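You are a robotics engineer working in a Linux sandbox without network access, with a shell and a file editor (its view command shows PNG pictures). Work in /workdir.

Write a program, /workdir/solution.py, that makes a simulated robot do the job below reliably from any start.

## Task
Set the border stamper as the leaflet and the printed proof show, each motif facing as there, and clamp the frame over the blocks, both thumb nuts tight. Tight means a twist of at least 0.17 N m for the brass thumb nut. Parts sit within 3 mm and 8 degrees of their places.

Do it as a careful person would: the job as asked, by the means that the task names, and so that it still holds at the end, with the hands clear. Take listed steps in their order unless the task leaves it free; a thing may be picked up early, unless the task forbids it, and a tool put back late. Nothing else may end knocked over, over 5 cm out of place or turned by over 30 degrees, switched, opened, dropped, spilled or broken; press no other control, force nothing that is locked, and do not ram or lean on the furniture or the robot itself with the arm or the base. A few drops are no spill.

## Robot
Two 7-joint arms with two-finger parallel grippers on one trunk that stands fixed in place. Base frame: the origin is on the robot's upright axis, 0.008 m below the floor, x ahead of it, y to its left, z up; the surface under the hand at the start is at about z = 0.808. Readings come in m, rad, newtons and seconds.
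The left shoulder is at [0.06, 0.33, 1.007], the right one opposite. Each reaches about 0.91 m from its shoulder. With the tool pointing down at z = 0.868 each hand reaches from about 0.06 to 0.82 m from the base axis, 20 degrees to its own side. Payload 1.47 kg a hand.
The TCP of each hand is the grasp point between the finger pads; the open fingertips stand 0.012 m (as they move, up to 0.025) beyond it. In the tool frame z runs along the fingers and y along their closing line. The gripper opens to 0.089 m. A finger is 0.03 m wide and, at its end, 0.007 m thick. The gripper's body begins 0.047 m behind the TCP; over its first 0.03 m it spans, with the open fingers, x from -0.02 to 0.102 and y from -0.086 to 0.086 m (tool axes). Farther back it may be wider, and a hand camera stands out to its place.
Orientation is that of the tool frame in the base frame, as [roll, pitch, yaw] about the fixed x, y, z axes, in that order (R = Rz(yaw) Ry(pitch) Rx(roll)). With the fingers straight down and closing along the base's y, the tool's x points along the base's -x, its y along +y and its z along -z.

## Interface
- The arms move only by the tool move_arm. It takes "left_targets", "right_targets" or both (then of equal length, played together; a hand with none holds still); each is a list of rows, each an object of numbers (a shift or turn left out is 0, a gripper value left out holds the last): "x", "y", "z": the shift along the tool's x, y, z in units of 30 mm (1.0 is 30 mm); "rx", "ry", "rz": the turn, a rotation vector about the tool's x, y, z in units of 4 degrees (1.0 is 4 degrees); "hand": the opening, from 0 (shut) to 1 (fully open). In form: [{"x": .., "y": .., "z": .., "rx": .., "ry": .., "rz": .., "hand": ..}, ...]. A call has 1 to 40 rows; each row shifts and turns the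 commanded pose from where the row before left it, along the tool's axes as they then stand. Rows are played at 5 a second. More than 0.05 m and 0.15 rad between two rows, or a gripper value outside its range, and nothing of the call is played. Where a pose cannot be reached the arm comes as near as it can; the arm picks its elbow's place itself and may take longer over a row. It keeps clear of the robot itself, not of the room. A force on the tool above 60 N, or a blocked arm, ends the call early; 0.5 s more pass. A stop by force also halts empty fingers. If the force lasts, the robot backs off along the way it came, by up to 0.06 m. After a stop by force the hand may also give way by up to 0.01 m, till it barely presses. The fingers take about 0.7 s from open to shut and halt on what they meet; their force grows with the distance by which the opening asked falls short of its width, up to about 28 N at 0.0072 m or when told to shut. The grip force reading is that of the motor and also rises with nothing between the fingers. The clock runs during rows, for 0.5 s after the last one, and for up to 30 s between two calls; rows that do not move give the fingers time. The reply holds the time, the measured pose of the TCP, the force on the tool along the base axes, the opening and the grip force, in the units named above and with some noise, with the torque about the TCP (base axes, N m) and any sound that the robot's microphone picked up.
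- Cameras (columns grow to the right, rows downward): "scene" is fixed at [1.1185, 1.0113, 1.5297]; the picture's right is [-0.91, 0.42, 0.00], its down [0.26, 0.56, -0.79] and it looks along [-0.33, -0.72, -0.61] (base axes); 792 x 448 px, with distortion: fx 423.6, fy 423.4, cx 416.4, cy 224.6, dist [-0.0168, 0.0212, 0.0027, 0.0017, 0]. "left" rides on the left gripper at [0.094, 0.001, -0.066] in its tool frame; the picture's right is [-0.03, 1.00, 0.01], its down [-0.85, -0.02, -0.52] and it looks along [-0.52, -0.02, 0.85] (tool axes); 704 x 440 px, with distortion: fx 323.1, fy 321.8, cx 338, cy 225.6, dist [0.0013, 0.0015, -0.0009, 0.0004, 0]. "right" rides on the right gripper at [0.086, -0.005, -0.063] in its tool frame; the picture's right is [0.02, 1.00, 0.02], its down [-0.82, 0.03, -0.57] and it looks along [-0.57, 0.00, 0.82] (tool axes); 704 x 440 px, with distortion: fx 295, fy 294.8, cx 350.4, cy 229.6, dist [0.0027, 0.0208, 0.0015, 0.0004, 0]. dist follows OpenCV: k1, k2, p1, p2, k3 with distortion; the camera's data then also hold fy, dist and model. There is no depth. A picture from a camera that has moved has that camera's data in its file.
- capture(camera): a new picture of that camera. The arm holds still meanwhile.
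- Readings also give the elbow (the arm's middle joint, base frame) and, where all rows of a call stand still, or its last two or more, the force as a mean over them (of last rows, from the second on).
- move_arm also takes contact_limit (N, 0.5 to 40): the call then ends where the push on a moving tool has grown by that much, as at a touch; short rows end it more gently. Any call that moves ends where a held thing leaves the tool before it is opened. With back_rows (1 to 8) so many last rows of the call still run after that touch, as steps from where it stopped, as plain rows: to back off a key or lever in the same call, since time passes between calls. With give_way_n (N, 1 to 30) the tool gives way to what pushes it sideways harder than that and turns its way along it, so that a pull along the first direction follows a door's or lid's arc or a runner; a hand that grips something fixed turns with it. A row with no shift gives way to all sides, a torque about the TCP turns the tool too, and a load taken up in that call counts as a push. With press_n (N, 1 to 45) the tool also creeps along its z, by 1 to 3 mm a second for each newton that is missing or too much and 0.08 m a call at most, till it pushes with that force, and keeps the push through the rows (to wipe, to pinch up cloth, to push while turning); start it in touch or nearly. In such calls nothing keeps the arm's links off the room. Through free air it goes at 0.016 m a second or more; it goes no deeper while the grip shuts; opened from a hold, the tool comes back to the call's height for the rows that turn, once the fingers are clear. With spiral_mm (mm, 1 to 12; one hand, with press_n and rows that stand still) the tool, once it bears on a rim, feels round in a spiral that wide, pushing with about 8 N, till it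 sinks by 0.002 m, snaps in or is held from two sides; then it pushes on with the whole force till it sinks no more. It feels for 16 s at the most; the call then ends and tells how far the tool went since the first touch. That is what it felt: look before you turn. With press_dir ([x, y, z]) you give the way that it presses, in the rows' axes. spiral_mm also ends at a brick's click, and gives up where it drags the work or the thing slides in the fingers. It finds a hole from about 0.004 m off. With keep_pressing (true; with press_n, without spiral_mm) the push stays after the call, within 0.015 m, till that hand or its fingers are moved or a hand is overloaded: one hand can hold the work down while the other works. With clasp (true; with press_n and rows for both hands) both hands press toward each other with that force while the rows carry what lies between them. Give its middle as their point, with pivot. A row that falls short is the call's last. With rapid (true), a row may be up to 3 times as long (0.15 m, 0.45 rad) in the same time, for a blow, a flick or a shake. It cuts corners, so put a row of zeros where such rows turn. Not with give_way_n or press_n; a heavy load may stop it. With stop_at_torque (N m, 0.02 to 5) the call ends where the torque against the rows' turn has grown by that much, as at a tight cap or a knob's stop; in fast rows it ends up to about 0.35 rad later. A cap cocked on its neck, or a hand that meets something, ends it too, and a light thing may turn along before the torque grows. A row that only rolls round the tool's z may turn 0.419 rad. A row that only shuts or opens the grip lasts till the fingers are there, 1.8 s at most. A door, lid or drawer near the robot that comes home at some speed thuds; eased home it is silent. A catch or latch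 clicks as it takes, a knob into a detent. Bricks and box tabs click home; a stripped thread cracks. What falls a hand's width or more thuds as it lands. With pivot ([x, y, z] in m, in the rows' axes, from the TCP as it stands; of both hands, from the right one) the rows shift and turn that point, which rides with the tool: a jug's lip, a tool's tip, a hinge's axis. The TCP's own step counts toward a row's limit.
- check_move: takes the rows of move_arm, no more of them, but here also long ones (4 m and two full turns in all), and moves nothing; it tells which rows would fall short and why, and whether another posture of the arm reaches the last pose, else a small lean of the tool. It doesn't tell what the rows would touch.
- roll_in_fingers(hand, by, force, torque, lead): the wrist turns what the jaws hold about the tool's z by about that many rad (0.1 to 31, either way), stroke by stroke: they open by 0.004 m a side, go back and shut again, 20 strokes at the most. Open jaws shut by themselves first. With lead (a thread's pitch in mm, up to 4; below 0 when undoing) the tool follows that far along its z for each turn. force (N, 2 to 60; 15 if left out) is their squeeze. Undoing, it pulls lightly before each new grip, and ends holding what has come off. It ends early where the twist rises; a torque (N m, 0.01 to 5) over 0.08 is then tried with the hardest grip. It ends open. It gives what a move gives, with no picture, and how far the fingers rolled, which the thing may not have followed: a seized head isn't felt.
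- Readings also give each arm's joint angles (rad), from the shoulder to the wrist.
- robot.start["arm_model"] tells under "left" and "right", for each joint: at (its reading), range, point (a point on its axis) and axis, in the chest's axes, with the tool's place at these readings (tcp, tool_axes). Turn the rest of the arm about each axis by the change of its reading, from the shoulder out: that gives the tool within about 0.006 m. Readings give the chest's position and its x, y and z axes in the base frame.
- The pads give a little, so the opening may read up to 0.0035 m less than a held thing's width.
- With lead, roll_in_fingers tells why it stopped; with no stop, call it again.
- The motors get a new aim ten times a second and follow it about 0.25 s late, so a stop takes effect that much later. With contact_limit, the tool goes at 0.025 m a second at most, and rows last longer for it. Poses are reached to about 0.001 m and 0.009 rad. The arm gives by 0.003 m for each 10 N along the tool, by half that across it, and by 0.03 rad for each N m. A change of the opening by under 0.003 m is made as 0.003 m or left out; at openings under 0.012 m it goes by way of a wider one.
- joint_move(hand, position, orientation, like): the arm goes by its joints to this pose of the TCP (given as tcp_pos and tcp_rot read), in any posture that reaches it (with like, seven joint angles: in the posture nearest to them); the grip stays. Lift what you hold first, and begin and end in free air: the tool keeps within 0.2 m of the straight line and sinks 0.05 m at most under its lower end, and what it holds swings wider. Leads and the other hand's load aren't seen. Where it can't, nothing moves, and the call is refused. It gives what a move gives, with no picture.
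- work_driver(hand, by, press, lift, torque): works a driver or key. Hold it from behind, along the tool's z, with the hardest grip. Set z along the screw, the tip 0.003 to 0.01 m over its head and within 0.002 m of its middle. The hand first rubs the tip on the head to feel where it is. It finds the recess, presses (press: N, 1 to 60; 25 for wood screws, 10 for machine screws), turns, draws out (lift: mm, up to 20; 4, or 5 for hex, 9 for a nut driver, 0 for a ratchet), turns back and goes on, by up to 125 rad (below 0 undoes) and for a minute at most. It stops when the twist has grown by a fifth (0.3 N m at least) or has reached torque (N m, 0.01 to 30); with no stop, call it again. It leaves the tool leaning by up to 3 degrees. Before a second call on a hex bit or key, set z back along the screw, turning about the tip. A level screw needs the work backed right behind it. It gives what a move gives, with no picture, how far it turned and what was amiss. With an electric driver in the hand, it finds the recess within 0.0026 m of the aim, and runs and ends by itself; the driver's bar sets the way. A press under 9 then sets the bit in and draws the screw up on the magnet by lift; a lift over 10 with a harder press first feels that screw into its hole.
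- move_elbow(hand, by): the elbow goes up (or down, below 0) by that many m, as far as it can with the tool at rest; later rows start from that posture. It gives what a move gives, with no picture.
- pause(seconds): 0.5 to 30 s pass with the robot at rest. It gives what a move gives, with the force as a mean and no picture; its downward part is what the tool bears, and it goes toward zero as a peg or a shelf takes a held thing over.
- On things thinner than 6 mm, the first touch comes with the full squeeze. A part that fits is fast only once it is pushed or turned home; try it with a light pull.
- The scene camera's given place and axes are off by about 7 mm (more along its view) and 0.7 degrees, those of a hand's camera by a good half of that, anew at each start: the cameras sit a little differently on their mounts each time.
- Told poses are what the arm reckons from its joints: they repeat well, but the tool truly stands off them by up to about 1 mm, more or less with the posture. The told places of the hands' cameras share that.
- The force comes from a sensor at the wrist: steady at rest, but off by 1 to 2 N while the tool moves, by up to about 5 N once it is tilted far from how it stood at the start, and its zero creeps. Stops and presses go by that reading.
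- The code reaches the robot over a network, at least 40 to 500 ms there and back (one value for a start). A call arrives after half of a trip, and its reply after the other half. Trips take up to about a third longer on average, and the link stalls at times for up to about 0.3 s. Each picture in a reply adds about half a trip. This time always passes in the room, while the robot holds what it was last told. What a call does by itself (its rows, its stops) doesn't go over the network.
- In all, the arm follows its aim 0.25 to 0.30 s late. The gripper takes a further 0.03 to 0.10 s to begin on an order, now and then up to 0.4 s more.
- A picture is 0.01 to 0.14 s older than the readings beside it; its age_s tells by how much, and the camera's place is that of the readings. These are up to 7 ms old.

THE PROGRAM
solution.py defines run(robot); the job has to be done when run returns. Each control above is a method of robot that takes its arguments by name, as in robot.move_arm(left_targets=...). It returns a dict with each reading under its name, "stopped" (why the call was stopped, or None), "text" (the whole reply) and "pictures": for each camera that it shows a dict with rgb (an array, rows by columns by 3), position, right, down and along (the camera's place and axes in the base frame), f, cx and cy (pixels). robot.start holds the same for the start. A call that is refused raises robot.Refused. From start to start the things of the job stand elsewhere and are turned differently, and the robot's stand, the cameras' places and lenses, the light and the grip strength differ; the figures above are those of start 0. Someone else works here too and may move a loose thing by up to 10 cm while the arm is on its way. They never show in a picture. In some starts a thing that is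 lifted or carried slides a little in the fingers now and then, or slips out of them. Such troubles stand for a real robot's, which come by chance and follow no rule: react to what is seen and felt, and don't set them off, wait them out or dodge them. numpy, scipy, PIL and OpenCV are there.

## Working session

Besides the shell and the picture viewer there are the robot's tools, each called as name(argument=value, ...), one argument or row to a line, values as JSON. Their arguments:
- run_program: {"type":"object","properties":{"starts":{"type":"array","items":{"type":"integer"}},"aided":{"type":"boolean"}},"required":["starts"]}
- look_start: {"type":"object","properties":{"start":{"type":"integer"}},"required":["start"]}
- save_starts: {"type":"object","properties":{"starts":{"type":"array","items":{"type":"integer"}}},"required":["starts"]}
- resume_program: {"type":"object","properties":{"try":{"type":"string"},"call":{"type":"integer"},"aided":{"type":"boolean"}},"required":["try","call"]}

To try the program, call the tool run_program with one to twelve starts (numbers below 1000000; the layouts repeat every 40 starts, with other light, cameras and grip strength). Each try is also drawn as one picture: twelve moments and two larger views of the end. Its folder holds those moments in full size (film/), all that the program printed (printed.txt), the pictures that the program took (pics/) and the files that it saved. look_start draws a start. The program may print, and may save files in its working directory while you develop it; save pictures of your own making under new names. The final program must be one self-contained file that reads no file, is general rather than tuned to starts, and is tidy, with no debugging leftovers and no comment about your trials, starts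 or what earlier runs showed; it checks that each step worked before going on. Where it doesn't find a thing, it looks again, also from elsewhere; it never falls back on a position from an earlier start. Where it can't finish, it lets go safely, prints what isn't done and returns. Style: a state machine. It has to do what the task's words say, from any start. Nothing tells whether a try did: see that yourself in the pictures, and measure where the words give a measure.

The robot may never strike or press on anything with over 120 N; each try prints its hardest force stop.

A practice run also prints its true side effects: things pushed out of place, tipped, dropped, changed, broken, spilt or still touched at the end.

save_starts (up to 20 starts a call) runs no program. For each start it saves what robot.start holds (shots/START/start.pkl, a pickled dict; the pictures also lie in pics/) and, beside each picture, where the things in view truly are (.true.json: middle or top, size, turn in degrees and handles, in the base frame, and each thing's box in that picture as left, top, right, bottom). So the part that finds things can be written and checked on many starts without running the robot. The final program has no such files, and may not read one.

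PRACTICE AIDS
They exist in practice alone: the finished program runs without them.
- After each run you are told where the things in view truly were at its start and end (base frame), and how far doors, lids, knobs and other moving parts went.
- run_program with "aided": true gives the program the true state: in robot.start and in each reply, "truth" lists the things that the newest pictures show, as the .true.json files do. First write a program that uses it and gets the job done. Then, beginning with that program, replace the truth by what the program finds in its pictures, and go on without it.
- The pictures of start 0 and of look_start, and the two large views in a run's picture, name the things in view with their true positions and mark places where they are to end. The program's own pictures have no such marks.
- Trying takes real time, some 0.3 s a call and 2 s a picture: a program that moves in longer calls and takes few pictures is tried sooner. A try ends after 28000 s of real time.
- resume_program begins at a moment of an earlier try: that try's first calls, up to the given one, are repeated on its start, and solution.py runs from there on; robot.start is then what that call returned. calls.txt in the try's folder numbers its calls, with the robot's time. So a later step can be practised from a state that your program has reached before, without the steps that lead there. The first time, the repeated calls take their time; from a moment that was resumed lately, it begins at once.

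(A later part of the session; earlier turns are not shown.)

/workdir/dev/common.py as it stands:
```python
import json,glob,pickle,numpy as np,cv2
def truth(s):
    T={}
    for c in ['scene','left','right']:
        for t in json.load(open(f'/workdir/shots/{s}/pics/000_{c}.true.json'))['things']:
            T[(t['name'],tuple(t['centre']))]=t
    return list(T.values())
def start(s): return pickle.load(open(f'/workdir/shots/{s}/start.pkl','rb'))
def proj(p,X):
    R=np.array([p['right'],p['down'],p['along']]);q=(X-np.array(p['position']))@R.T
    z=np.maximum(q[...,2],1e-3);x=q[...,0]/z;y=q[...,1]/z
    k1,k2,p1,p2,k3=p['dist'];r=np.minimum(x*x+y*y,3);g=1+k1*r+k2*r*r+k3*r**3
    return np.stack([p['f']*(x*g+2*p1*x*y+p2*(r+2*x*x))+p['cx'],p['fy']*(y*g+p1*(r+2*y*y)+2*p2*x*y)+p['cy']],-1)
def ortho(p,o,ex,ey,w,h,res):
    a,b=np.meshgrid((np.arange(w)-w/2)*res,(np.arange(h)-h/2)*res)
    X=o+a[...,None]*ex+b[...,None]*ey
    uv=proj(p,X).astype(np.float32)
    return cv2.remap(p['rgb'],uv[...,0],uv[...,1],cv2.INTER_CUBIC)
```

```bash
cd /workdir && cat src/70_plan.py; cat dev/hook.py dev/build.py; cat dev/x1.py
```

```text
# ---------------------------------------------------------------- planning

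BETWEEN_HANDS = (0.45, 0.0)
SPARE = 12 * MM
HOVER = 55 * MM
HEEL = -170 * MM
UNDERSIDE = np.array([(x, y, 2 * MM * (abs(x) < -HEEL - MM))
                      for x, y in grid(np.linspace(HEEL, -HEEL, 86), (-BED_WIDTH / 2, 0, BED_WIDTH / 2))])


@dataclass(eq=False)
class Grasp:
    """The tool's pose in the axes of the thing that it grips."""
    pose: np.ndarray
    width: float
    cost: float
    mounts: bool


def grasp(width, lowest, heading, lean, along=0.0, cost=0.0, mounts=False, axes=np.eye(4)):
    """A grasp with the lowest corner of the fingers at that height; mounts tells if the thing can be mounted so."""
    height = lowest + 9 * MM * np.cos(lean) + 15 * MM * abs(np.sin(lean))
    pose = axes @ tool_pose((along, 0, height), heading, lean) @ shift(z=9 * MM - fingertip(width))
    return Grasp(pose, width, cost + 0.3 * abs(lean), mounts)


@functools.cache
def grasps_of(kind):
    if kind == "bed":
        return [grasp(BED_WIDTH, 3 * MM, heading, lean, STUDS[1])
                for heading, lean in grid((0, 180), (-10, 0, 10, 20, 30, 40, 50)) * DEG]
    if kind == "frame":
        return [grasp(FRAME_WIDTH, lowest * MM, heading * DEG, lean * DEG, along * MM, abs(along) / 80 + lowest / 50, lowest > 0)
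                for lowest, heading, lean, along in grid((1.5, -3), (0, 180), (0, 12, 24, 36, 48), np.arange(-90, 91, 15))]
    ways = grid(np.arange(0, 360, 30 if kind == "nut" else 90), np.arange(-90, 91, 15)) * DEG
    over = shift(z=NUT_TOP if kind == "nut" else 8 * MM) @ turn(X * np.pi)
    if kind == "nut":
        return ([grasp(NUT, 8 * MM, *way, mounts=True) for way in ways if not way[1]]
                + [grasp(NUT, 3 * MM, *way, axes=axes) for way in ways for axes in (np.eye(4), over)])
    return ([grasp(BODY, FLANGE_TOP + 3.5 * MM, *way, mounts=abs(way[1]) < 50 * DEG) for way in ways]
            + [grasp(FLANGE, -2 * MM, *way, axes=over) for way in ways])


@functools.cache
def viewpoints():
    """Camera poses a unit away from the origin, which they show a little above the middle; and their headings."""
    ways = grid(*[np.arange(-0.78, 0.8, 0.13)] * 2, np.arange(0, 360, 20) * DEG)
    sights = unit(raised(ways[:, :2], 1))
    return np.array([shift(*sight) @ turn(swing(Z, sight)) @ turn(Z * (heading - np.pi / 2)) @ turn(X * (np.pi - 0.12))
                     for sight, heading in zip(sights, ways[:, 2])]), ways[:, 2]


def awkwardness(hand, tools, above=HOVER):
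    """The cost of tool poses and of the poses above them; infinite where they are not to be had."""
    tilt, slope = np.arccos(np.clip(-tools[..., 2, 2], -1, 1)), np.arcsin(np.clip(abs(tools[..., 2, 1]), 0, 1))
    costs, sound = np.full(tilt.shape, np.inf), (tilt < 56 * DEG) & (slope < 25 * DEG) & (tools[..., 2, 0] > -0.5)
    ease = np.minimum(hand.arm.ease(tools[sound]), hand.arm.ease(lifted(tools[sound], above)))
    costs[sound] = np.where(ease > 0, (tilt + 3 * slope)[sound] + 0.6 * (1 - ease) ** 2, np.inf)
    return costs


@dataclass
class Transfer:
    """A way to carry a thing to a pose; final unless that is only a stop on the way to a goal."""
    hand: Hand
    grasp: Grasp
    pose: np.ndarray
    final: bool
    cost: float


class Planner:
    """Chooses hands, grasps and places."""

    def __init__(self, bench, hands):
        self.bench, self.hands = bench, hands

    def rests(self, thing, shunned=(), tilts=(0, 25)):
        """Poses in which a loose thing can be put down, each with its cost; from a slight tilt it falls upright."""
        if thing.kind == "frame":
            return [(self.bench.proof.pose @ flat_pose((x, 25 * MM, REST_TOP), yaw), abs(x) * 5)
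                    for x, yaw in grid((0, 15 * MM, 30 * MM), (0, np.pi))]
        shape, rests = SHAPES[thing.kind], []
        spots = self.bench.free_spots(thing, shunned)
        for tilt, yaw, side in grid(tilts, np.arange(0, 360, 30), np.arange(0, 360, 90)) * DEG:
            if tilt or not side:
                pose = turn(Z * yaw) @ turn(Y * tilt) @ turn(Z * side) @ shift(*-shape.middle)
                pose = lifted(pose, -apply(pose, shape.points)[:, 2].min())
                rests += [(flat_pose(spot, yaw_of(self.bench.home)) @ pose, cost + 2 * min(tilt, 0.6)) for spot, cost in spots]
        return rests

    def transfer(self, thing, goals, active, mounting=False, shunned=()):
        """The best way to take a thing to one of the goals, or else to a place from which there is one."""
        grasps = grasps_of(thing.kind)
        grips = np.array([one.pose for one in grasps])
        obstacles = self.bench.obstacles(thing)

        def cramp(pose, index):
            room = clearance(placed(hand_boxes(grasps[index].width + SPARE), pose @ grips[index]), obstacles)
            return np.inf if room < 0 else max(0.0, 1 - room / (4 * MM))

        def costs_at(places):
            poses, costs = map(np.array, zip(*places))
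            return np.array([awkwardness(hand, poses[:, None] @ grips) + costs[:, None] for hand in self.hands])

        def cheapest(places, costs, final):
            least, choice = np.inf, None
            for hand, place, index in zip(*np.unravel_index(np.argsort(costs, None)[:400], costs.shape)):
                if costs[hand, place, index] >= least:
                    break
                cost = costs[hand, place, index] + cramp(places[place][0], index)
                if cost < least:
                    least, choice = cost, Transfer(self.hands[hand], grasps[index], places[place][0], final, cost)
            return choice

        if not goals:
            return None
        picking = costs_at([(thing.pose, 0)])
        for costs, hand in zip(picking, self.hands):
            rolls = hand.arm.posture(thing.pose @ grips)[0][:, 6]
            costs += 0.05 * abs(rolls - hand.read("joint angles")[6]) if hand is active else 0.6
        for index in np.flatnonzero(np.isfinite(picking).any((0, 1))):
            picking[..., index] += cramp(thing.pose, index) + grasps[index].cost
        putting = costs_at(goals) + [0 if one.mounts or not mounting else np.inf for one in grasps]
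        direct = cheapest(goals, picking + putting, True)
        stops = [] if direct else self.rests(thing, shunned, (0,) if mounting else (90 if thing.kind == "nut" else 100,))
        if not stops:
            return direct
        onward = putting.min(1)
        for hand, index in np.argwhere(np.isfinite(onward)):
            onward[hand, index] += cramp(goals[putting[hand, :, index].argmin()][0], index) + grasps[index].cost
        stopping = costs_at(stops)
        return cheapest(stops, picking + stopping + (stopping + onward[:, None]).min((0, 2))[:, None], False)

    def unloading(self, hand):
        """A pose in which the hand can put its load down as it holds it."""
        thing = Thing(hand.load.kind, hand.pose @ hand.load.pose)
        options = [(awkwardness(hand, pose @ inv(hand.load.pose)) + cost, pose) for pose, cost in self.rests(thing)]
        for cost, pose in sorted(options, key=lambda option: option[0]):
            boxes = placed(hand_boxes(hand.opening + SPARE), pose @ inv(hand.load.pose))
            if np.isfinite(cost) and clearance(boxes, self.bench.obstacles()) > 0:
                return pose
        return None

    def route(self, hand, goal, opening=None):
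        """Poses by which the hand gets to a goal: the lowest way that is clear and within reach."""
        def over(pose, z):
            return hand.arm.drawn_in(at_height(pose, max(pose[2, 3], z)))

        def room(pose):
            return clearance(placed(boxes, pose), obstacles)

        boxes, obstacles, routes = hand.boxes(opening), self.bench.obstacles(), []
        wanted = min(12 * MM, room(hand.pose) - MM, room(goal) - MM)
        for rise in (0, 0.025, 0.06, 0.12, 0.22):
            z = min(hand.pose[2, 3], goal[2, 3]) + rise
            stops = [over(hand.pose, z), over(goal, z)][:2 * bool(rise)] + [goal]
            poses = hand.path(stops, 0.02)
            flaw = max(wanted - min(map(room, poses)), 0) - 0.01 * min(hand.arm.ease(np.array(poses)).min() + 0.15, 0)
            if flaw <= 0:
                return stops
            routes.append((flaw, stops))
        return min(routes, key=lambda route: route[0])[1]

    def outlook(self, target, fineness, active, earlier=()):
        """A hand and its pose for a picture of the target, that fine per pixel, from another side than earlier ones."""
        cameras, headings = viewpoints()
        sights, options = place_of(cameras), []
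        costs = 2 * (1 - sights[:, 2]) + 0.2 * abs(wrap(headings - yaw_of(self.bench.home) - np.pi / 2)) ** 2
        for view in earlier:
            apart = np.arccos((sights @ unit(place_of(view.camera) - target)).clip(-1, 1))
            costs = costs + 12 * (25 * DEG - apart).clip(0, None)
        for hand in self.hands:
            tools = cameras @ inv(hand.mount)
            tools[:, :3, 3] += target + sights * (fineness * hand.focal - 1)
            ease = hand.arm.ease(tools)
            total = costs + 0.4 * (1 - ease) ** 2 + 0.8 * (hand is not active)
            options += [(total[k], hand, tools[k]) for k in np.flatnonzero((ease > 0.1) & (tools[:, 2, 2] < -0.45))]
        obstacles = self.bench.obstacles() + [Bench.LOW_CLUTTER.at(self.bench.home)]
        for _, hand, tool in sorted(options, key=lambda option: option[0]):
            if clearance(placed(hand_boxes(OPEN), tool), obstacles) > 15 * MM:
                return hand, tool
        return None

    def raised_bed(self, pose, share):
        """The bed with its near end raised, by that share of what it takes to clear the block board."""
        above = UNDERSIDE[self.bench.board.distance(apply(pose, UNDERSIDE), 2) < 6 * MM, 0]
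        pitch = np.clip(np.arctan2(BOARD_TOP + 2 * MM, above.min(initial=1) - HEEL), 3 * DEG, 12 * DEG)
        pose = pose @ shift(HEEL) @ turn(-Y * pitch * share) @ shift(-HEEL)
        underside = apply(pose, UNDERSIDE)
        return lifted(pose, (self.bench.level(underside) - underside[:, 2]).max())

    def haul(self, start, goal):
        """Poses of the bed as it is raised at its near end, swung about its heel, slid, swung again and lowered."""
        heels = [apply(pose, HEEL * X) for pose in (start, goal)]
        run = (heels[1] - heels[0]) * np.sign((heels[1] - heels[0]) @ start[:3, 0])
        course = np.arctan2(run[1], run[0]) if np.linalg.norm(run) > 0.1 else yaw_of(start)
        stages = np.array([(*heels[end][:2], wrap(yaw - course), share) for end, yaw, share in (
            (0, yaw_of(start), 0), (0, yaw_of(start), 1), (0, course, 1),
            (1, course, 1), (1, yaw_of(goal), 1), (1, yaw_of(goal), 0))])
        steps = [stages[:1]] + [np.linspace(a, b, int(np.linalg.norm((b - a) * (1, 1, 0.4, 0.08)) / 0.008) + 2)[1:]
                                for a, b in zip(stages, stages[1:])]
        return np.array([self.raised_bed(flat_pose((x, y, 0), course + yaw) @ shift(-HEEL), share)
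                         for x, y, yaw, share in np.concatenate(steps)])

    def hauler(self, poses):
        """The cost of taking the bed through the poses, and the hand and grasp that do it best."""
        options = [(awkwardness(hand, poses[::3] @ one.pose, 0.02).max() + one.cost, hand, one)
                   for hand in self.hands for one in grasps_of("bed")]
        beside = [box for box in self.bench.fixtures() + (self.bench.frame.boxes if self.bench.frame else [])
                  if box is not self.bench.board]

        def cramped(cost, hand, one):
            boxes = placed(hand_boxes(one.width), one.pose) + SHAPES["bed"].boxes[:1]
            room = min(clearance(placed(boxes, pose), beside) for pose in [*poses[4::4], poses[-1]])
            return cost + max(1 - room / (10 * MM), 0) ** 2 * 4, hand, one

        options.sort(key=lambda option: option[0])
        return min([cramped(*option) for option in options[:3] if np.isfinite(option[0])] or options,
                   key=lambda option: option[0])

    def lane(self, poses):
        """Boxes round all that the bed and the fingers sweep."""
        swept = [Box.slab(BED_LENGTH + 0.03, BED_WIDTH + 0.03, -6 * MM, 0.1), Box.slab(0.08, 0.11, -6 * MM, 0.1, STUDS[1])]
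        return [box.at(pose) for pose in [*poses[::3], poses[-1]] for box in swept]

    def discomfort(self, pose):
        """The cost of working with the bed at a pose; infinite unless it lies firm and both studs are within reach."""
        bench, along = self.bench, np.arange(0, 0.1, 0.004)
        spots = apply(pose, raised(grid(along, (-10 * MM, 10 * MM)), 0)[:, None] * [(1, 1, 0), (-1, 1, 0)])
        firm = along[(bench.board.distance(spots, 2) < 0).reshape(len(along), -1).all(1)].max(initial=0)
        studs = apply(pose, [(x, 0, 0.075) for x in STUDS])
        ease = np.max([[hand.arm.ease(hand.arm.plumb(stud)) for stud in studs] for hand in self.hands], 0).min()
        if firm < 45 * MM or ease < 0 or bench.cup is not None and np.linalg.norm((studs[1] - bench.cup)[:2]) < 0.11:
            return np.inf
        return 3 * (1 - firm / 0.1) ** 2 + 2 * (1 - ease) ** 2

    def work_place(self):
        """A pose for the bed across the block board, with its heel off the board; None if it can be taken to none."""
        bench, options = self.bench, []
        for x, y, yaw in grid(np.arange(0.1, 0.22, 0.012), np.arange(-0.024, 0.025, 0.008), np.arange(-39, 7, 3) * DEG):
            pose = bench.home @ flat_pose((x, y, 0), yaw) @ shift(-HEEL)
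            if bench.board.distance(apply(pose, UNDERSIDE[:3]), 2).min() > 38 * MM:
                strip = Box.slab(BED_LENGTH + 0.06, BED_WIDTH + 0.06, 0, 0.1).at(pose)
                crowd = sum(strip.distance(part.middle, 2) < 0 for part in bench.loose)
                squeeze = max(1 - clearance(placed(SHAPES["bed"].boxes, pose), [bench.proof]) / (12 * MM), 0)
                options.append((self.discomfort(pose) + 0.15 * crowd + 4 * squeeze + 15 * abs(y), pose))
        least, choice = np.inf, None
        for rank, (cost, pose) in enumerate(sorted(options, key=lambda option: option[0])):
            if cost >= least or rank > 25 and least < cost + 3:
                break
            cost += self.hauler(self.haul(bench.bed.pose, pose))[0]
            if cost < least:
                least, choice = cost, pose
        return choice




# ======== practice log
import pickle, time, traceback
np.set_printoptions(precision=1, suppress=True, linewidth=200)
_KIND = {'green leaf block':'leaf','blue flower block':'flower','yellow diamond block':'diamond','red heart block':'heart','brass thumb nut':'nut','stamper bed':'bed','clamp frame':'frame','proof board':'proof','block board':'board'}
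_H = {'bed': .035, 'frame': .008, 'nut': .0145}
class _Spy:
    def __init__(s, r): s.r = r; s.start = r.start; s.Refused = r.Refused; s.n = 0; s.truth = []; s.t = 0; s.pics = 0
    def __getattr__(s, k):
        def f(**a):
            s.n += 1
            o = getattr(s.r, k)(**a)
            s.t = o.get('time', s.t)
            if k == 'capture': s.truth = o.get('truth') or []; s.pics += 1
            if k == 'roll_in_fingers': _log('  roll', o['stopped'], o.get('fingers rolled'), 'z', o[a['hand'] + '_tcp_pos'][2], o['text'][-200:].replace(chr(10), '|') if o['stopped'] else '')
            elif 'press_n' in a: _log('  press', o['stopped'], [o[h + '_tcp_pos'][2] for h in ('left', 'right')])
            elif o.get('stopped') and 'contact_limit' not in a: _log('  STOP', o['stopped'])
            return o
        return f
_print = print
def _log(*a):
    with open('log.txt', 'a') as f: _print(f'[{_S.n} p{_S.pics} {_S.t:.0f}s]', *a, file=f)
def print(*a): _log('!!', *a); _print(f'[{_S.n}]', str(a[0])[:110])
def _show(P): return f"({P[0,3]*1e3:.1f} {P[1,3]*1e3:.1f} {P[2,3]*1e3:.1f} y{yaw_of(P)/DEG:.1f} t{tilt_of(P)/DEG:.1f})"
def _err(kind, pose):
    c = apply(pose, Z * _H.get(kind, .023) / 2)
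    T = [t for t in _S.truth if _KIND.get(t['name']) == kind]
    if not T: return ''
    t = min(T, key=lambda t: np.linalg.norm(t['centre'] - c)); m = 360 / SYMMETRY.get(kind, 2)
    return f"err{(c - t['centre']) * 1e3} y{(yaw_of(pose) / DEG - t['yaw'] + m / 2) % m - m / 2:.1f} t{t['tilt']}"
def _wrap(cls, name, after):
    f = getattr(cls, name)
    def g(self, *a, **k):
        r = f(self, *a, **k); after(self, r, *a, **k); return r
    setattr(cls, name, g)
def _rel(w, P): return _show(inv(w.bench.home) @ P)
_wrap(Worker, 'confirm', lambda w, r, t, v: _log('  confirm', w.hand.name, t.kind, _rel(w, t.pose), f'{t.fit:.2f}', _err(t.kind, t.pose)))
_wrap(Worker, 'measure_bed', lambda w, r, *a: _log('  bed', _rel(w, w.bench.bed.pose), f'{w.bench.bed.fit:.2f}', _err('bed', w.bench.bed.pose)))
_wrap(Worker, 'measure_load', lambda w, r, v: _log('  load', _show(w.hand.load.pose), _err(w.hand.load.kind, w.hand.pose @ w.hand.load.pose)))
_wrap(Worker, 'aim', lambda w, r, seat, *a: _log('  aim', _show(inv(w.bench.bed.pose) @ r @ inv(seat)), _err('bed', r @ inv(seat))))
_wrap(Worker, 'close_on', lambda w, r, t, g: _log('  held', t.kind, f'{w.hand.opening*1e3:.1f}', _show(w.hand.load.pose)))
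_wrap(Worker, 'put_down', lambda w, r, p: _log('  put', _rel(w, p)))
_wrap(Worker, 'note_parts', lambda w, r, *a: _log('  parts', *[f'{p.kind}{_rel(w, p.pose)}{p.fit:.2f}' for p in w.bench.loose]))
_wrap(Hand, 'feel', lambda h, r, *a, **k: _log('    feel', r, (place_of(h.pose) - place_of(a[-1])) * 1e3, f'{yaw_of(inv(a[-1]) @ h.pose) / DEG:.2f}', h.read('contact_force')))
_wrap(Planner, 'work_place', lambda p, r: _log('  place', r is not None and _rel(p, r), 'board', _rel(p, p.bench.board.pose), 'cup', p.bench.cup is not None and apply(inv(p.bench.home), p.bench.cup) * 1e3))
_sits = sits
def sits(part, seat):
    r = _sits(part, seat); _log('  sits', r, part.kind, _show(inv(seat) @ part.pose), f'{part.fit:.2f}', _err(part.kind, part.pose)); return r
_LOOKS = []
def _looked(h, v):
    _LOOKS.append(dict(n=_S.n, hand=h.name, pose=h.pose, mount=h.mount, opening=h.opening, truth=_S.truth, load=h.load and (h.load.kind, h.load.pose.copy())))
    pickle.dump(_LOOKS, open('looks.pkl', 'wb'))
_wrap(Hand, 'look', _looked)
def _plain(o):
    if isinstance(o, (Thing, Box, Bench)): return ('@' + type(o).__name__, {k: _plain(v) for k, v in vars(o).items()})
    if isinstance(o, list): return [_plain(v) for v in o]
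    if type(o) is dict: return {k: _plain(v) for k, v in o.items()}
    return o
def _rich(o):
    if isinstance(o, tuple) and len(o) == 2 and isinstance(o[0], str) and o[0][0] == '@':
        x = object.__new__(globals()[o[0][1:]]); vars(x).update(_rich(o[1])); return x
    if isinstance(o, list): return [_rich(v) for v in o]
    if type(o) is dict: return {k: _rich(v) for k, v in o.items()}
    return o
_step = Job.step; _SNAP = {}
def _logged(j, state):
    _log(state.name, f'cpu {time.process_time():.0f}')
    if j.bench:
        _SNAP[_S.n] = pickle.dumps(_plain(dict(state=state.name, bench=j.bench, active=j.hands.index(j.worker.hand), mounts=[h.mount for h in j.hands], loads=[h.load for h in j.hands],
            job={k: v for k, v in vars(j).items() if k not in ('find_bed', 'robot', 'hands', 'bench', 'worker', 'planner', 'interrupted', 'setbacks')})))
        pickle.dump(_SNAP, open('snap.pkl', 'wb'))
    if state.name == globals().get('_UNTIL'): return State.END
    return _step(j, state)
Job.step = _logged
def run(robot):
    global _S
    _S = _Spy(robot)
    if '_START' in globals():
        _S.start = dict(_S.pause(seconds=0.5), **_START)
    else:
        _st = dict(arm_model=robot.start['arm_model'], pictures={h: {k: np.array(v).tolist() for k, v in p.items() if k != 'rgb'} for h, p in robot.start['pictures'].items()})
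        globals()['_START'] = _st
    pickle.dump(globals()['_START'], open('start.pkl', 'wb'))
    j = Job(_S)
    try:
        if '_RESUME' in globals():
            d = _rich(pickle.loads(_RESUME)); vars(j).update(d['job']); j.bench = d['bench']; j.worker = Worker(j.hands, j.bench); j.planner = j.worker.planner
            j.worker.hand = j.hands[d['active']]
            for h, m, l in zip(j.hands, d['mounts'], d['loads']): h.mount, h.load, h.finger_pictures = m, l, h.finger_pictures * 4
            j.find_bed = lambda: State[d['state']]
            if '_experiment' in globals(): return _experiment(j)
        j.run()
    except Exception as e: _log(traceback.format_exc()); _print('CRASH', repr(e)[:150], [f.name for f in traceback.extract_tb(e.__traceback__)][-4:])
    _log('end', f'cpu {time.process_time():.0f}')
"""build.py [final] | [until=STATE] [resume=DIR:CALL] [extra=FILE]"""
import glob,sys,pickle
s=''.join(open(f).read() for f in sorted(glob.glob('/workdir/src/*.py')))
A=dict(a.split('=') for a in sys.argv[1:] if '=' in a)
if 'final' not in sys.argv:
    s+=open('/workdir/dev/hook.py').read()
    if 'until' in A: s+=f"_UNTIL={A['until']!r}\n"
    if 'resume' in A:
        d,n=A['resume'].split(':');s+=f"_RESUME={pickle.load(open(f'/workdir/runs/{d}/snap.pkl','rb'))[int(n)]!r}\n"
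        s+=f"_START={pickle.load(open(f'/workdir/runs/{d}/start.pkl','rb'))!r}\n"
    if 'extra' in A: s+=open('/workdir/dev/'+A['extra']).read()
compile(s,'solution.py','exec');open('/workdir/solution.py','w').write(s);print(len(s.splitlines()),'lines')
def _experiment(j):
    j.worker.refind_bed(); j.worker.inspect(range(9)); j.run()
```

```bash
cd /workdir && cat dev/lib.py; ls runs | tail -30; ls dev; ls runs/018*; ls start0/pics
```

```text
import glob,pickle,time,sys,json
from common import truth,start
for _f in sorted(glob.glob('/workdir/src/*.py')): exec(compile(open(_f).read(),_f,'exec'))
np.set_printoptions(precision=4,suppress=True,linewidth=170)
def told(p):
    C=shift(*p['position']);C[:3,:3]=Rotation.from_matrix(np.array([p['right'],p['down'],p['along']]).T).as_matrix();return C
KIND={'green leaf block':'leaf','blue flower block':'flower','yellow diamond block':'diamond','red heart block':'heart','brass thumb nut':'nut','stamper bed':'bed','clamp frame':'frame','proof board':'proof','block board':'board'}
def tpose(t): return flat_pose(np.array(t['centre'])-Z*t['size'][2]/2,t['yaw']*DEG)
def draw(view,items,centre=None,half=(40,40),k=5,hiders=()):
    c=np.rint(view.project(centre)).astype(int) if centre is not None else np.array([352,220])
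    o=c-half
    M=np.array([[k,0,-o[0]*k],[0,k,-o[1]*k]],float)
    im=cv2.warpAffine((255*view.image**.7).astype(np.uint8),M,(int(2*half[0]*k),int(2*half[1]*k)),flags=cv2.INTER_CUBIC)[...,::-1].copy()
    for sh,pose in items:
        px,n,seen=view.edges(sh,pose);seen&=view.shows(apply(pose,sh.points),hiders)
        for p in px[seen]: cv2.circle(im,tuple(np.rint((p-o)*k*4).astype(int)),4 if k>1.5 else 2,(255,0,255),-1,cv2.LINE_AA,2)
    return im
def sheet(ims,cols,name='/workdir/view/a.png'):
    h=max(i.shape[0] for i in ims);w=max(i.shape[1] for i in ims)
    ims=[np.pad(i,((0,h-i.shape[0]),(0,w-i.shape[1]),(0,0))) for i in ims]
    while len(ims)%cols: ims.append(ims[0]*0)
    cv2.imwrite(name,np.vstack([np.hstack(ims[i:i+cols]) for i in range(0,len(ims),cols)]))
def show(P): return f"({P[0,3]*1e3:.1f} {P[1,3]*1e3:.1f} {P[2,3]*1e3:.1f} yaw {yaw_of(P)/DEG:.1f} tilt {tilt_of(P)/DEG:.1f})"
def tool(st,h): return shift(*st[h+'_tcp_pos'])@turn(Rotation.from_euler('xyz',st[h+'_tcp_rot']).as_rotvec())
def calib(st,h,pics=()):
    p=dict(st['pictures'][h]);M=inv(tool(st,h))@told(p);p['rgb']=np.mean([p['rgb']]+[q['rgb'] for q in pics],0)
    v=[View(p,M)];sh=finger_shape(st[h+'_grip_width'])
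    q=refine(sh,search(sh,np.eye(4),v,leeway(4,4),sigmas=(6,4,3,2,1.4,1,0,0)),v,leeway(3,3,.25,.25))
    return inv(M)@inv(q)@M,score(sh,q,v),v[0],sh,q
SETS=sorted(glob.glob('/workdir/runs/01[12]_start*/data.pkl'),key=lambda f:int(f.split('start')[1].split('/')[0]))
def load(f):
    st,D=pickle.load(open(f,'rb'))
    T=list({(t['name'],tuple(t['centre'])):t for d in D for t in d[5] if t['name'] in KIND}.values())
    E={h:calib(st,h,[d[2] for d in D if d[1]==h])[0] for h in ('left','right')}
    V={}
    for d in D: V.setdefault((d[0],d[1][0]),[]).append(View(d[2],told(d[2])@E[d[1]],[b.at(d[3]) for b in finger_boxes(d[4])]))
    for t in T: t['kind']=KIND[t['name']]
    return int(f.split('start')[1].split('/')[0]),V,T,{t['kind']:tpose(t) for t in T}
class Fake:
    def __init__(s,st): s.start=st
def bench_of(T):
    K={KIND[t['name']]:t for t in T if t['name'] in KIND}
    b=Bench(Thing('bed',tpose(K['bed'])))
    b.frame=Thing('frame',tpose(K['frame']));b.board=Box.slab(*K['board']['size'][:2],0,BOARD_TOP).at(at_height(tpose(K['board']),b.home[2,3]))
    b.proof=Box.slab(.35,.105,0,BOARD_TOP).at(at_height(tpose(K['proof']),b.home[2,3]) if 'proof' in K else b.at(.01,-.12)@turn(Z*.06))
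    b.loose=[Thing(KIND[t['name']],tpose(t)) for t in T if KIND.get(t['name']) in list(MOTIFS)+['nut']]
    for t in T:
        if t['name']=='filling cup': b.cup=np.array(t['centre'])-Z*.0475
    return b

def rich(o):
    if isinstance(o, tuple) and len(o) == 2 and isinstance(o[0], str) and o[0][0] == '@':
        x = object.__new__(globals()[o[0][1:]]); vars(x).update(rich(o[1])); return x
    if isinstance(o, list): return [rich(v) for v in o]
    if type(o) is dict: return {k: rich(v) for k, v in o.items()}
    return o
class Run:
    def __init__(s,d):
        s.d=D=f'/workdir/runs/{d}/';s.looks=pickle.load(open(D+'looks.pkl','rb'));s.pics=sorted(glob.glob(D+'pics/*.png'),key=lambda f:int(f.split('/')[-1].split('_')[0]))[-len(s.looks):]
        s.snaps=pickle.load(open(D+'snap.pkl','rb')) if glob.glob(D+'snap.pkl') else {}
    def view(s,n):
        L=s.looks[n-1];f=s.pics[n-1];p=json.load(open(f[:-3]+'json'));p['rgb']=cv2.imread(f)[...,::-1]
        return View(p,L['pose']@L['mount'],placed(finger_boxes(L['opening']),L['pose']))
    def snap(s,call): return rich(pickle.loads(s.snaps[max(k for k in s.snaps if k<=call)]))
    def bench(s,n): return s.snap(s.looks[n-1]['n']-1)['bench']
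002_start1
004_start16
005_start25
006_start25
007_start25
008_start0
009_start25
010_start25
011_start0
011_start1
011_start7
012_start11
012_start12
012_start15
012_start2
012_start20
012_start24
012_start27
012_start5
012_start7
012_start8
013_start0
014_start0
015_start0
016_start0
017_start0
018_start0
P25.pkl
ba.py
ba2.py
both.sh
build.py
cal25.npy
common.py
dims.py
exp1.py
exp2.py
fit25.pkl
hook.py
lib.py
lib0.py
map.py
mont.py
o0
o1
o2
stats.py
stats2.py
t.py
t_long.py
t_parts.py
t_plan.py
x1.py
calls.txt
film
film.png
log.txt
looks.pkl
pics
printed.txt
snap.pkl
solution.py
start.pkl
000_left.json
000_left.png
000_right.json
000_right.png
000_scene.json
000_scene.png
```

View /workdir/start0/pics/000_scene.png

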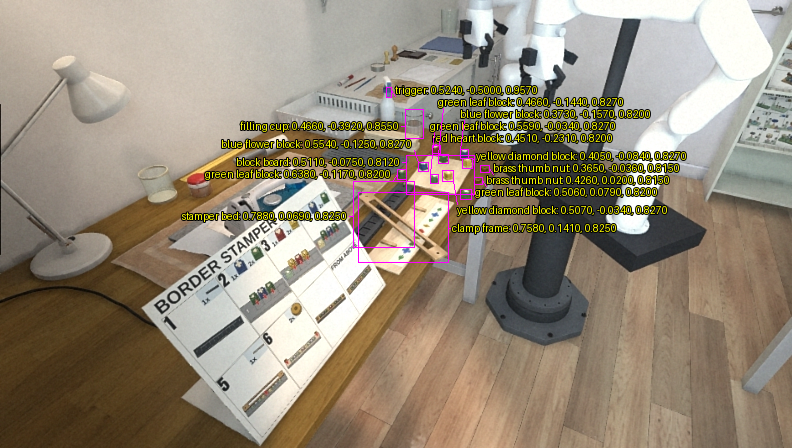

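```bash
cd /workdir && head -90 runs/018_start0/log.txt | cut -c1-260; cat runs/018_start0/printed.txt | tail -20 | cut -c1-300
```

```text
[10 p3 787s]   bed (314.6 -46.2 5.8 y-14.9 t0.0) 0.70 err[-1.6  0.   0.2] y0.6 t0
[19 p6 800s]   sits True leaf (-0.1 -0.4 -0.6 y0.4 t0.4) 0.71 err[-2.   1.1  0.4] y0.1 t0
[19 p6 800s]   sits True flower (0.2 0.1 -1.1 y-0.2 t0.7) 0.69 err[-1.1  0.5  0. ] y0.5 t0
[19 p6 800s]   sits True leaf (-2.1 0.8 -1.1 y-1.0 t4.8) 0.75 err[0.2 0.8 0. ] y-0.3 t0
[19 p6 800s]   sits True diamond (-0.6 0.2 -1.0 y179.6 t0.4) 0.84 err[-1.5  0.4  0.3] y0.3 t0
[19 p6 800s]   sits True heart (-0.8 -1.5 -1.0 y0.6 t3.7) 0.80 err[-0.9  1.4  0.3] y0.3 t0
[19 p6 800s]   sits True diamond (0.2 0.2 -0.6 y-179.9 t0.8) 0.83 err[-1.1  0.6  0.9] y-0.2 t0
[19 p6 800s]   sits True leaf (1.6 0.7 -0.9 y-0.3 t2.4) 0.73 err[-0.5  0.4  0.6] y0.4 t0
[19 p6 800s]   sits True flower (0.7 -0.8 -0.7 y-90.2 t1.1) 0.72 err[-0.9  0.2  1. ] y0.5 t0
[19 p6 800s]   sits True leaf (1.2 -0.8 -1.3 y-0.1 t1.9) 0.76 err[-1.4  0.6  0.5] y0.6 t0
[19 p6 800s] FIND_BED cpu 13
[19 p6 800s] PUT_FRAME cpu 13
[31 p10 829s]   confirm left frame (-16.1 -87.2 16.0 y177.1 t0.0) 0.66 err[-0.9 -0.9 -0.2] y-0.3 t0
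[34 p10 835s]     feel False [ 0.7 -1.  -0.6] -0.32 [ 0.4 -0.6  0.3]
[35 p10 837s]   held frame 42.0 (-2.8 -0.0 27.6 y-0.0 t167.8)
[39 p11 844s]   load (-3.0 -0.0 27.6 y0.2 t167.8) err[-1.2 -1.   0.3] y0.5 t0
[39 p11 844s]   aim (-0.7 1.1 0.0 y0.1 t0.0) err[-0.5 -0.6  0.2] y0.7 t0
[42 p12 848s]   load (-2.8 -0.1 27.6 y0.2 t167.8) err[-1.5 -0.5  0.3] y0.5 t0
[42 p12 848s]   aim (-0.7 0.8 0.0 y0.1 t0.0) err[-0.6 -0.4  0.2] y0.7 t0
[43 p12 857s]     feel True [ 0.  -0.5  3.4] 0.14 [ 0.6 -0.7  0.3]
[44 p12 858s]     feel False [-0.2 -0.1  3.4] -0.06 [ 0.3 -0.2  3.5]
[55 p15 873s]   sits True frame (-0.6 -0.6 -0.0 y-0.1 t0.7) 0.71 err[-1.9  0.4 -0.2] y0.5 t0
[55 p15 873s] PUT_NUT cpu 23
[59 p16 886s]   confirm right nut (388.8 -193.3 0.0 y94.0 t0.0) 0.79 err[ 0.5 -0.4  0.1] y-14.5 t0
[63 p16 894s]     feel False [-0.2  0.6  0.6] 0.10 [-0.1 -0.4  0.1]
[64 p16 895s]   held nut 25.2 (-0.7 -0.0 33.8 y150.0 t179.6)
[68 p17 901s]   load (-1.2 -0.1 33.8 y150.0 t179.6) err[-0.1 -1.3 -0.7] y-14.0 t0
[68 p17 901s]   aim (-2.1 0.3 -0.0 y-0.0 t0.0) err[0.5 0.7 0.2] y0.6 t0
[71 p18 906s]   load (-1.1 -0.1 33.8 y150.0 t179.6) err[-0.6 -1.2  0.1] y-14.5 t0
[71 p18 906s]   aim (-1.3 0.1 0.0 y0.1 t0.0) err[-0.3  0.5  0.2] y0.7 t0
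[72 p18 911s]     feel True [0.5 0.4 7.8] 0.22 [-0.1 -0.3  0.6]
[73 p18 914s]     feel True [ 0.3 -0.1  7.7] -0.17 [-0.2 -0.5  1. ]
[74 p18 917s]     feel True [ 0.  -0.3  7.7] 0.11 [ 0.1 -0.4  0.2]
[75 p18 920s]     feel True [0.1 0.  7.9] -0.25 [-0.2 -0.2  0.7]
[76 p18 923s]     feel True [-0.7  0.3  7.7] 0.03 [-0.4 -0.7  0.8]
[77 p18 926s]     feel True [ 0.4 -0.1  7.8] 0.13 [-0.1 -0.2  0.8]
[78 p18 929s]     feel True [-0.1  0.   7.6] 0.22 [-0.5 -0.5  0.4]
[79 p18 932s]     feel True [-0.  -0.3  2.6] -0.20 [-0.3 -0.6 -0.2]
[80 p18 934s]     feel False [0.  0.  2.6] 0.00 [-1.3 -1.2  3. ]
[82 p18 937s] TIGHTEN_NUT cpu 29
[85 p18 942s]     feel False [ 0.2 -0.2 -0.4] 0.02 [ 0.  -0.5  0.2]
[86 p18 944s]   held nut 25.6 (0.5 -0.0 31.3 y-0.0 t179.9)
[87 p18 948s]   press None [1.1691, 0.8745]
[88 p18 1008s]   roll None 14.992 z 0.8724 
[89 p18 1068s]   roll None 14.992 z 0.8707 
[90 p18 1094s]   roll the twist at the wrist rose to the torque asked for 4.416 z 0.8699 81]|chest position: [-0.0002, -0.0, 1.007]|chest axes: [[1.0, 0.0, 0.0], [0.0, 1.0, 0.0], [0.0, 0.0, 1.0]]|fingers rolled: 4.416|strokes: 4|stopped: the twist at the wrist
[101 p21 1108s]   sits True nut (0.4 -0.3 -0.2 y-0.7 t3.5) 0.82 err[-0.1  0.1 -0.7] y-8.1 t0
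[101 p21 1108s] PUT_NUT cpu 31
[104 p22 1114s]   confirm right nut (305.4 -196.5 -0.0 y-45.6 t0.0) 0.79 err[0.8 0.2 0.1] y-4.1 t0
[106 p22 1118s]     feel False [ 0.1 -0.2 -0.2] 0.11 [ 0.  -0.5  0.4]
[107 p22 1120s]   held nut 26.0 (-0.4 -0.0 33.2 y150.0 t179.7)
[111 p23 1126s]   load (-1.4 -0.2 33.2 y150.0 t179.7) err[-0.6 -1.1 -0.5] y-4.5 t0
[111 p23 1126s]   aim (0.8 -2.9 -0.0 y-1.4 t0.0) err[-0.5  0.3  0.2] y0.2 t0
[114 p24 1131s]   load (-1.4 0.3 33.2 y150.0 t179.7) err[ 0.2 -1.6  0.3] y-4.0 t0
[114 p24 1131s]   aim (0.8 -2.4 -0.0 y-1.3 t0.0) err[-0.3 -0.2  0.2] y0.3 t0
[115 p24 1137s]     feel True [ 0.  -0.2  4.9] 0.35 [ 0.  -0.5 -0.6]
[116 p24 1139s]     feel True [-0.1 -0.2  3. ] -0.00 [-0.1 -0.7  0.4]
[118 p24 1142s] TIGHTEN_NUT cpu 36
[122 p24 1148s]     feel False [ 0.1 -0.1 -0.3] -0.11 [ 0.  -0.7  0.4]
[123 p24 1150s]   held nut 25.6 (0.0 -0.0 31.7 y0.0 t179.8)
[124 p24 1155s]   press None [1.169, 0.8746]
[125 p24 1213s]   roll None 14.992 z 0.8715 
[126 p24 1276s]   roll None 14.992 z 0.8697 
[127 p24 1302s]   roll the twist at the wrist rose to the torque asked for 4.206 z 0.8715 09]|chest position: [-0.0002, -0.0, 1.007]|chest axes: [[1.0, 0.0, 0.0], [0.0, 1.0, 0.0], [0.0, 0.0, 1.0]]|fingers rolled: 4.206|strokes: 4|stopped: the twist at the wris
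[138 p27 1316s]   sits False nut (2.2 1.9 -0.2 y13.0 t1.6) 0.81 err[-0.1  0.5 -0.6] y7.6 t0
[138 p27 1316s] !! TIGHTEN_NUT: not in place: nut
[138 p27 1316s] RECOVER cpu 38
[150 p30 1331s]   bed (313.0 -34.8 6.2 y-17.5 t0.0) 0.50 err[4.1 1.4 0.6] y0.0 t0
[159 p33 1343s]   parts nut(469.6 -92.7 -0.0 y145.1 t0.0)0.64
[159 p33 1343s] COUNT_PARTS cpu 50
[159 p33 1343s] PUT_NUT cpu 50
[159 p33 1343s] !! PUT_NUT: there is no way to take the nut
[159 p33 1343s] RECOVER cpu 51
[171 p36 1369s]   bed (317.1 -35.8 6.3 y-17.5 t0.0) 0.68 err[ 0.3 -0.5  0.6] y0.0 t0
[180 p39 1381s]   parts nut(466.1 -94.0 8.2 y12.0 t122.3)0.97
[180 p39 1381s] COUNT_PARTS cpu 74
[180 p39 1381s] PUT_NUT cpu 74
[189 p42 1412s]   parts nut(467.2 -80.9 27.2 y-65.7 t127.3)0.52
[189 p42 1412s] !! PUT_NUT: the nut is not where it was
[189 p42 1412s] RECOVER cpu 86
[201 p45 1439s]   bed (317.0 -35.5 6.0 y-17.6 t0.0) 0.57 err[ 0.6 -0.6  0.4] y-0.0 t0
[210 p48 1450s]   parts nut(468.8 -83.9 29.8 y-150.4 t7.1)0.85
[210 p48 1450s] COUNT_PARTS cpu 108
[210 p48 1450s] PUT_NUT cpu 108
[219 p51 1481s]   parts leaf(429.2 -74.2 23.4 y162.1 t164.7)0.58 nut(467.3 -84.1 21.1 y41.6 t1.5)0.61
[219 p51 1481s] !! PUT_NUT: there is no way to take the nut
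[219 p51 1481s] RECOVER cpu 121
[231 p54 1508s]   bed (316.9 -35.6 5.9 y-17.5 t0.0) 0.60 err[ 0.6 -0.5  0.2] y-0.0 t0
[240 p57 1520s]   parts nut(462.4 -100.7 14.2 y8.8 t47.0)0.79
[240 p57 1520s] COUNT_PARTS cpu 142
[588] PUT_NUT: there is no way to take the nut
[655] PUT_NUT: something lies where the nut was to go
[657] RECOVER: the right hand did not arrive: stopped in row 3 (right hand): the held thing left the tool; the comma
[676] RECOVER: the right hand did not arrive: out of reach
[715] RECOVER: the bed is not in sight
[754] RECOVER: the bed is not in sight
[793] RECOVER: the bed is not in sight
[832] RECOVER: the bed is not in sight
[871] RECOVER: the bed is not in sight
[910] RECOVER: the bed is not in sight
[949] RECOVER: the bed is not in sight
[988] RECOVER: the bed is not in sight
[1027] RECOVER: the bed is not in sight
[1066] RECOVER: the bed is not in sight
[1105] RECOVER: the bed is not in sight
[1144] RECOVER: the bed is not in sight
[1183] RECOVER: the bed is not in sight
[1222] RECOVER: the bed is not in sight
[1261] RECOVER: the bed is not in sight
[1265] Not done: 1 of the nuts are not tight; the stamper is not back in its place.
```

```bash
cd /workdir && cut -c1-170 runs/014_start0/log.txt | sed -n 1,200p | grep -v "^\[[0-9]* p[0-9]* [0-9]*s\]     feel" | tail -100
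```

```text
[0 p0 0s] FIND_BED cpu 0
[6 p1 25s] SURVEY cpu 6
[15 p4 44s]   bed (-2.3 -2.0 -0.2 y0.0 t0.0) 0.67 err[-1.4  0.4  0.3] y0.5 t0
[33 p10 77s]   parts flower(462.1 -98.4 0.0 y117.3 t0.0)0.76 nut(306.8 -197.7 -0.0 y-37.9 t0.0)0.85 leaf(382.9 -47.2 8.0 y63.3 t0.0)0.69 heart(450.5 9.3 -0.0 y37.3 t0.0)0
[36 p11 103s] STOW_FRAME cpu 37
[39 p12 110s]   confirm left frame (-24.7 -72.4 14.0 y65.1 t3.1) 0.67 err[ 0.4 -0.4  0.9] y0.7 t3
[44 p12 120s]   held frame 42.0 (-6.8 0.0 29.0 y0.0 t155.3)
[50 p12 133s]   put (-18.4 -87.5 16.0 y177.4 t0.0)
[50 p12 133s] READ_PROOF cpu 38
[56 p14 140s] COUNT_PARTS cpu 38
[56 p14 140s] CLEAR_LANE cpu 38
[56 p14 140s]   place (312.2 -44.0 0.0 y-15.0 t0.0) board (304.4 -70.8 0.0 y2.7 t0.0) cup [542. 140.   0.]
[59 p15 150s]   confirm left leaf (240.2 -70.3 8.0 y-70.5 t0.0) 0.68 err[-0.7  0.7  0.3] y0.0 t0
[62 p15 156s]   held leaf 20.0 (0.2 -0.0 33.3 y180.0 t180.0)
[68 p15 168s]   put (224.0 -136.0 8.0 y0.0 t0.0)
[68 p15 168s] CLEAR_LANE cpu 43
[71 p16 172s]   confirm left flower (462.2 -98.1 0.0 y117.3 t0.0) 0.74 err[-1.5  0.5 -0.7] y-0.1 t0
[74 p16 178s]   held flower 20.0 (0.6 -0.0 33.8 y-0.0 t179.8)
[80 p16 190s]   put (548.0 -148.0 0.0 y0.0 t0.0)
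[80 p16 190s] CLEAR_LANE cpu 45
[83 p17 197s]   confirm left leaf (383.1 -46.6 8.0 y63.4 t0.0) 0.67 err[-0.9 -0.2  0.3] y-0.1 t0
[87 p17 208s]   held leaf 20.0 (-0.1 -0.0 33.2 y-90.0 t180.0)
[93 p17 220s]   put (326.0 -130.0 8.0 y180.0 t0.0)
[93 p17 220s] CLEAR_LANE cpu 46
[96 p18 225s]   confirm left flower (301.9 -4.8 8.0 y148.4 t0.0) 0.72 err[0.  1.8 0.3] y-0.1 t0
[99 p18 230s]   held flower 20.0 (0.4 -0.0 33.1 y-90.0 t179.5)
[105 p18 242s]   put (224.0 -94.0 8.0 y180.0 t0.0)
[105 p18 242s] CLEAR_LANE cpu 47
[108 p19 247s]   confirm left leaf (234.9 44.1 -0.0 y-46.8 t0.0) 0.75 err[-1.3  0.2 -0.7] y-0.3 t0
[111 p19 253s]   held leaf 20.0 (-5.1 -0.0 37.5 y180.0 t165.0)
[117 p19 264s]   put (128.0 -148.0 8.0 y0.0 t0.0)
[117 p19 264s] CLEAR_LANE cpu 48
[117 p19 264s] CHECK_LANE cpu 48
[126 p22 277s]   parts nut(306.8 -198.0 -0.0 y-45.6 t0.0)0.84 nut(390.2 -195.6 0.0 y94.0 t0.0)0.85 leaf(326.6 -132.2 8.0 y179.7 t0.0)0.75 heart(450.4 9.3 0.0 y37.7 t0.0)0
[126 p22 277s] PULL_BED cpu 56
[130 p23 296s]   bed (-2.4 1.7 -1.3 y-0.3 t0.3) 0.64 err[ 1.5  0.5 -1. ] y0.2 t0
[133 p23 303s]   held bed 56.0 (152.8 0.0 54.6 y-180.0 t169.9)
[146 p26 340s]   bed (313.8 -44.9 6.0 y-15.0 t1.9) 0.77 err[-0.3  0.1  0.3] y-0.5 t0
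[146 p26 340s] SET_BLOCK cpu 59
[149 p27 348s]   confirm right leaf (325.4 -130.1 8.0 y179.7 t0.0) 0.72 err[ 0.7 -0.2  0.3] y0.2 t0
[152 p27 354s]   held leaf 20.0 (0.8 -0.0 33.7 y90.0 t179.8)
[156 p28 359s]   load (-0.2 -0.1 33.9 y90.1 t179.9) 1.00 err[ 1.1 -1.1 -1. ] y-0.4 t2
[156 p28 359s]   aim (-0.5 1.1 -0.3 y-0.3 t0.2) err[ 0.7 -0.7  0. ] y-0.7 t0
[172 p28 380s] SET_BLOCK cpu 60
[175 p29 383s]   confirm right flower (223.5 -91.3 8.0 y-179.6 t0.0) 0.74 err[ 1.4 -0.5  0.3] y-0.1 t0
[179 p29 392s]   held flower 20.0 (-0.4 -0.0 34.0 y0.0 t179.7)
[183 p30 396s]   load (-2.2 -0.0 34.1 y-0.0 t179.8) 1.00 err[-1.1 -0.5 -0.3] y-0.2 t2
[183 p30 396s]   aim (-0.1 0.7 0.1 y0.0 t0.1) err[ 0.1 -0.5  0.4] y-0.4 t0
[191 p30 408s] SET_BLOCK cpu 61
[194 p31 413s]   confirm right leaf (206.4 -189.6 -0.0 y-103.3 t0.0) 0.73 err[ 0.5  0.3 -0.7] y0.2 t0
[197 p31 418s]   held leaf 20.0 (0.6 -0.0 33.6 y-180.0 t179.9)
[201 p32 424s]   load (-0.3 -0.1 33.7 y179.9 t179.8) 1.00 err[-1.  -0.7 -0.1] y0.5 t2
[201 p32 424s]   aim (-0.4 0.5 -0.2 y0.1 t0.1) err[ 0.3 -0.3  0.1] y0.6 t0
[228 p32 458s] SET_BLOCK cpu 62
[231 p33 460s]   confirm right diamond (279.3 -103.0 8.0 y-30.9 t0.0) 0.79 err[0.4 0.2 0.3] y0.6 t0
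[234 p33 466s]   held diamond 20.0 (-0.0 -0.0 33.7 y180.0 t180.0)
[238 p34 470s]   load (-0.7 -0.1 33.8 y180.0 t179.8) 1.00 err[-0.9 -0.7  0.2] y0.2 t2
[238 p34 470s]   aim (-0.5 0.5 -0.1 y0.0 t0.1) err[ 0.4 -0.1  0.2] y0.5 t0
[276 p34 518s] SET_BLOCK cpu 63
[279 p35 521s]   confirm right heart (450.0 11.4 0.0 y37.0 t0.0) 0.78 err[ 0.9 -0.8 -0.7] y-0.4 t0
[282 p35 527s]   held heart 20.0 (-0.1 -0.0 33.6 y-180.0 t179.6)
[286 p36 532s]   load (-1.2 -0.0 33.6 y-180.0 t179.7) 1.00 err[-0.4 -1.1 -0.8] y-0.4 t2
[286 p36 532s]   aim (-0.5 0.5 -0.1 y0.0 t0.1) err[ 0.4 -0.2  0.3] y0.6 t0
[313 p36 566s] SET_BLOCK cpu 64
[316 p37 568s]   confirm right diamond (389.2 -131.4 8.0 y149.6 t0.0) 0.74 err[0.4 0.3 0.3] y-0.9 t0
[319 p37 574s]   held diamond 20.0 (0.1 -0.0 33.6 y-0.0 t179.7)
[323 p38 578s]   load (-0.8 -0.1 33.7 y-0.0 t179.5) 1.00 err[-0.4 -0.2 -0.2] y-0.4 t2
[323 p38 578s]   aim (-0.5 0.4 -0.0 y0.1 t0.0) err[ 0.4 -0.   0.3] y0.6 t0
[336 p38 596s] SET_BLOCK cpu 65
[340 p39 605s]   confirm left leaf (128.1 -146.9 8.0 y-0.2 t0.0) 0.68 err[-1.2 -1.2 -0.7] y0.3 t0
[347 p39 620s]   held leaf 20.0 (-0.1 -0.0 34.1 y0.0 t179.9)
[351 p40 628s]   load (-4.0 0.0 35.6 y-0.0 t179.5) 1.00 err[-2.8 -1.4 -1.4] y-0.2 t2
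[351 p40 628s]   aim (0.4 0.2 -0.3 y0.2 t0.0) err[-0.5 -0.3  0. ] y0.7 t0
[359 p40 640s] SET_BLOCK cpu 66
[362 p41 644s]   confirm left flower (551.3 -148.0 0.0 y-90.0 t0.0) 0.72 err[-0.6 -1.4 -0.7] y-0.5 t0
[367 p41 656s]   held flower 20.0 (-0.5 -0.0 33.6 y90.0 t180.0)
[371 p42 661s]   load (-4.1 0.1 34.4 y90.0 t179.4) 1.00 err[ 1.8  1.3 -1.1] y0.3 t2
[371 p42 661s]   aim (0.1 -0.1 -0.2 y0.1 t0.0) err[-0.4  0.2  0.1] y0.6 t0
[428 p42 731s] SET_BLOCK cpu 66
[431 p43 738s]   confirm left leaf (223.9 -135.1 8.0 y0.2 t0.0) 0.72 err[-1.4 -1.4  0.3] y-0.3 t0
[435 p43 749s]   held leaf 20.0 (0.2 -0.0 34.8 y0.0 t179.8)
[439 p44 755s]   load (-3.1 -0.3 35.6 y-0.0 t179.1) 1.00 err[ 1.8  0.6 -0.7] y0.5 t2
[439 p44 755s]   aim (-1.6 0.2 -0.1 y-0.0 t0.0) err[1.2 0.6 0.2] y0.5 t0
[443 p44 762s] SET_BLOCK cpu 67
[443 p44 762s] CHECK_BLOCKS cpu 67
[452 p47 774s]   sits True leaf (0.1 -0.2 0.0 y0.4 t1.6) 0.73 err[-1.8  0.9  0.3] y-0.0 t0
[452 p47 774s]   sits True flower (0.3 0.3 -0.1 y90.4 t2.8) 0.70 err[-1.   0.2  0.3] y1.0 t0
[452 p47 774s]   sits True leaf (-0.9 0.2 0.2 y0.3 t1.1) 0.72 err[-0.5  0.5  0.7] y1.0 t0
[452 p47 774s]   sits True diamond (-0.8 -0.0 -0.2 y-0.1 t2.4) 0.81 err[-1.5  0.3  0.4] y0.5 t0
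[452 p47 774s]   sits True heart (-1.3 -1.8 -0.4 y1.0 t5.7) 0.76 err[-0.7  1.5  0.2] y0.6 t0
[452 p47 774s]   sits True diamond (0.4 0.4 -0.3 y0.2 t2.1) 0.81 err[-1.1  0.6  0.5] y-0.2 t0
[452 p47 774s]   sits True leaf (-0.9 0.6 -0.4 y0.3 t4.8) 0.73 err[-1.5 -0.2  0.4] y0.7 t0
[452 p47 774s]   sits True flower (0.7 -0.7 -0.3 y179.9 t2.2) 0.71 err[-1.   0.1  0.7] y0.5 t0
[452 p47 774s]   sits True leaf (0.3 -0.6 -0.8 y-0.2 t1.9) 0.73 err[-1.   0.6  0.3] y0.4 t0
[452 p47 774s] PUT_FRAME cpu 74
[452 p47 774s] !! Not done: the frame is not on; 2 of the nuts are not tight; the stamper is not back in its place.
[452 p47 774s] end cpu 74
```

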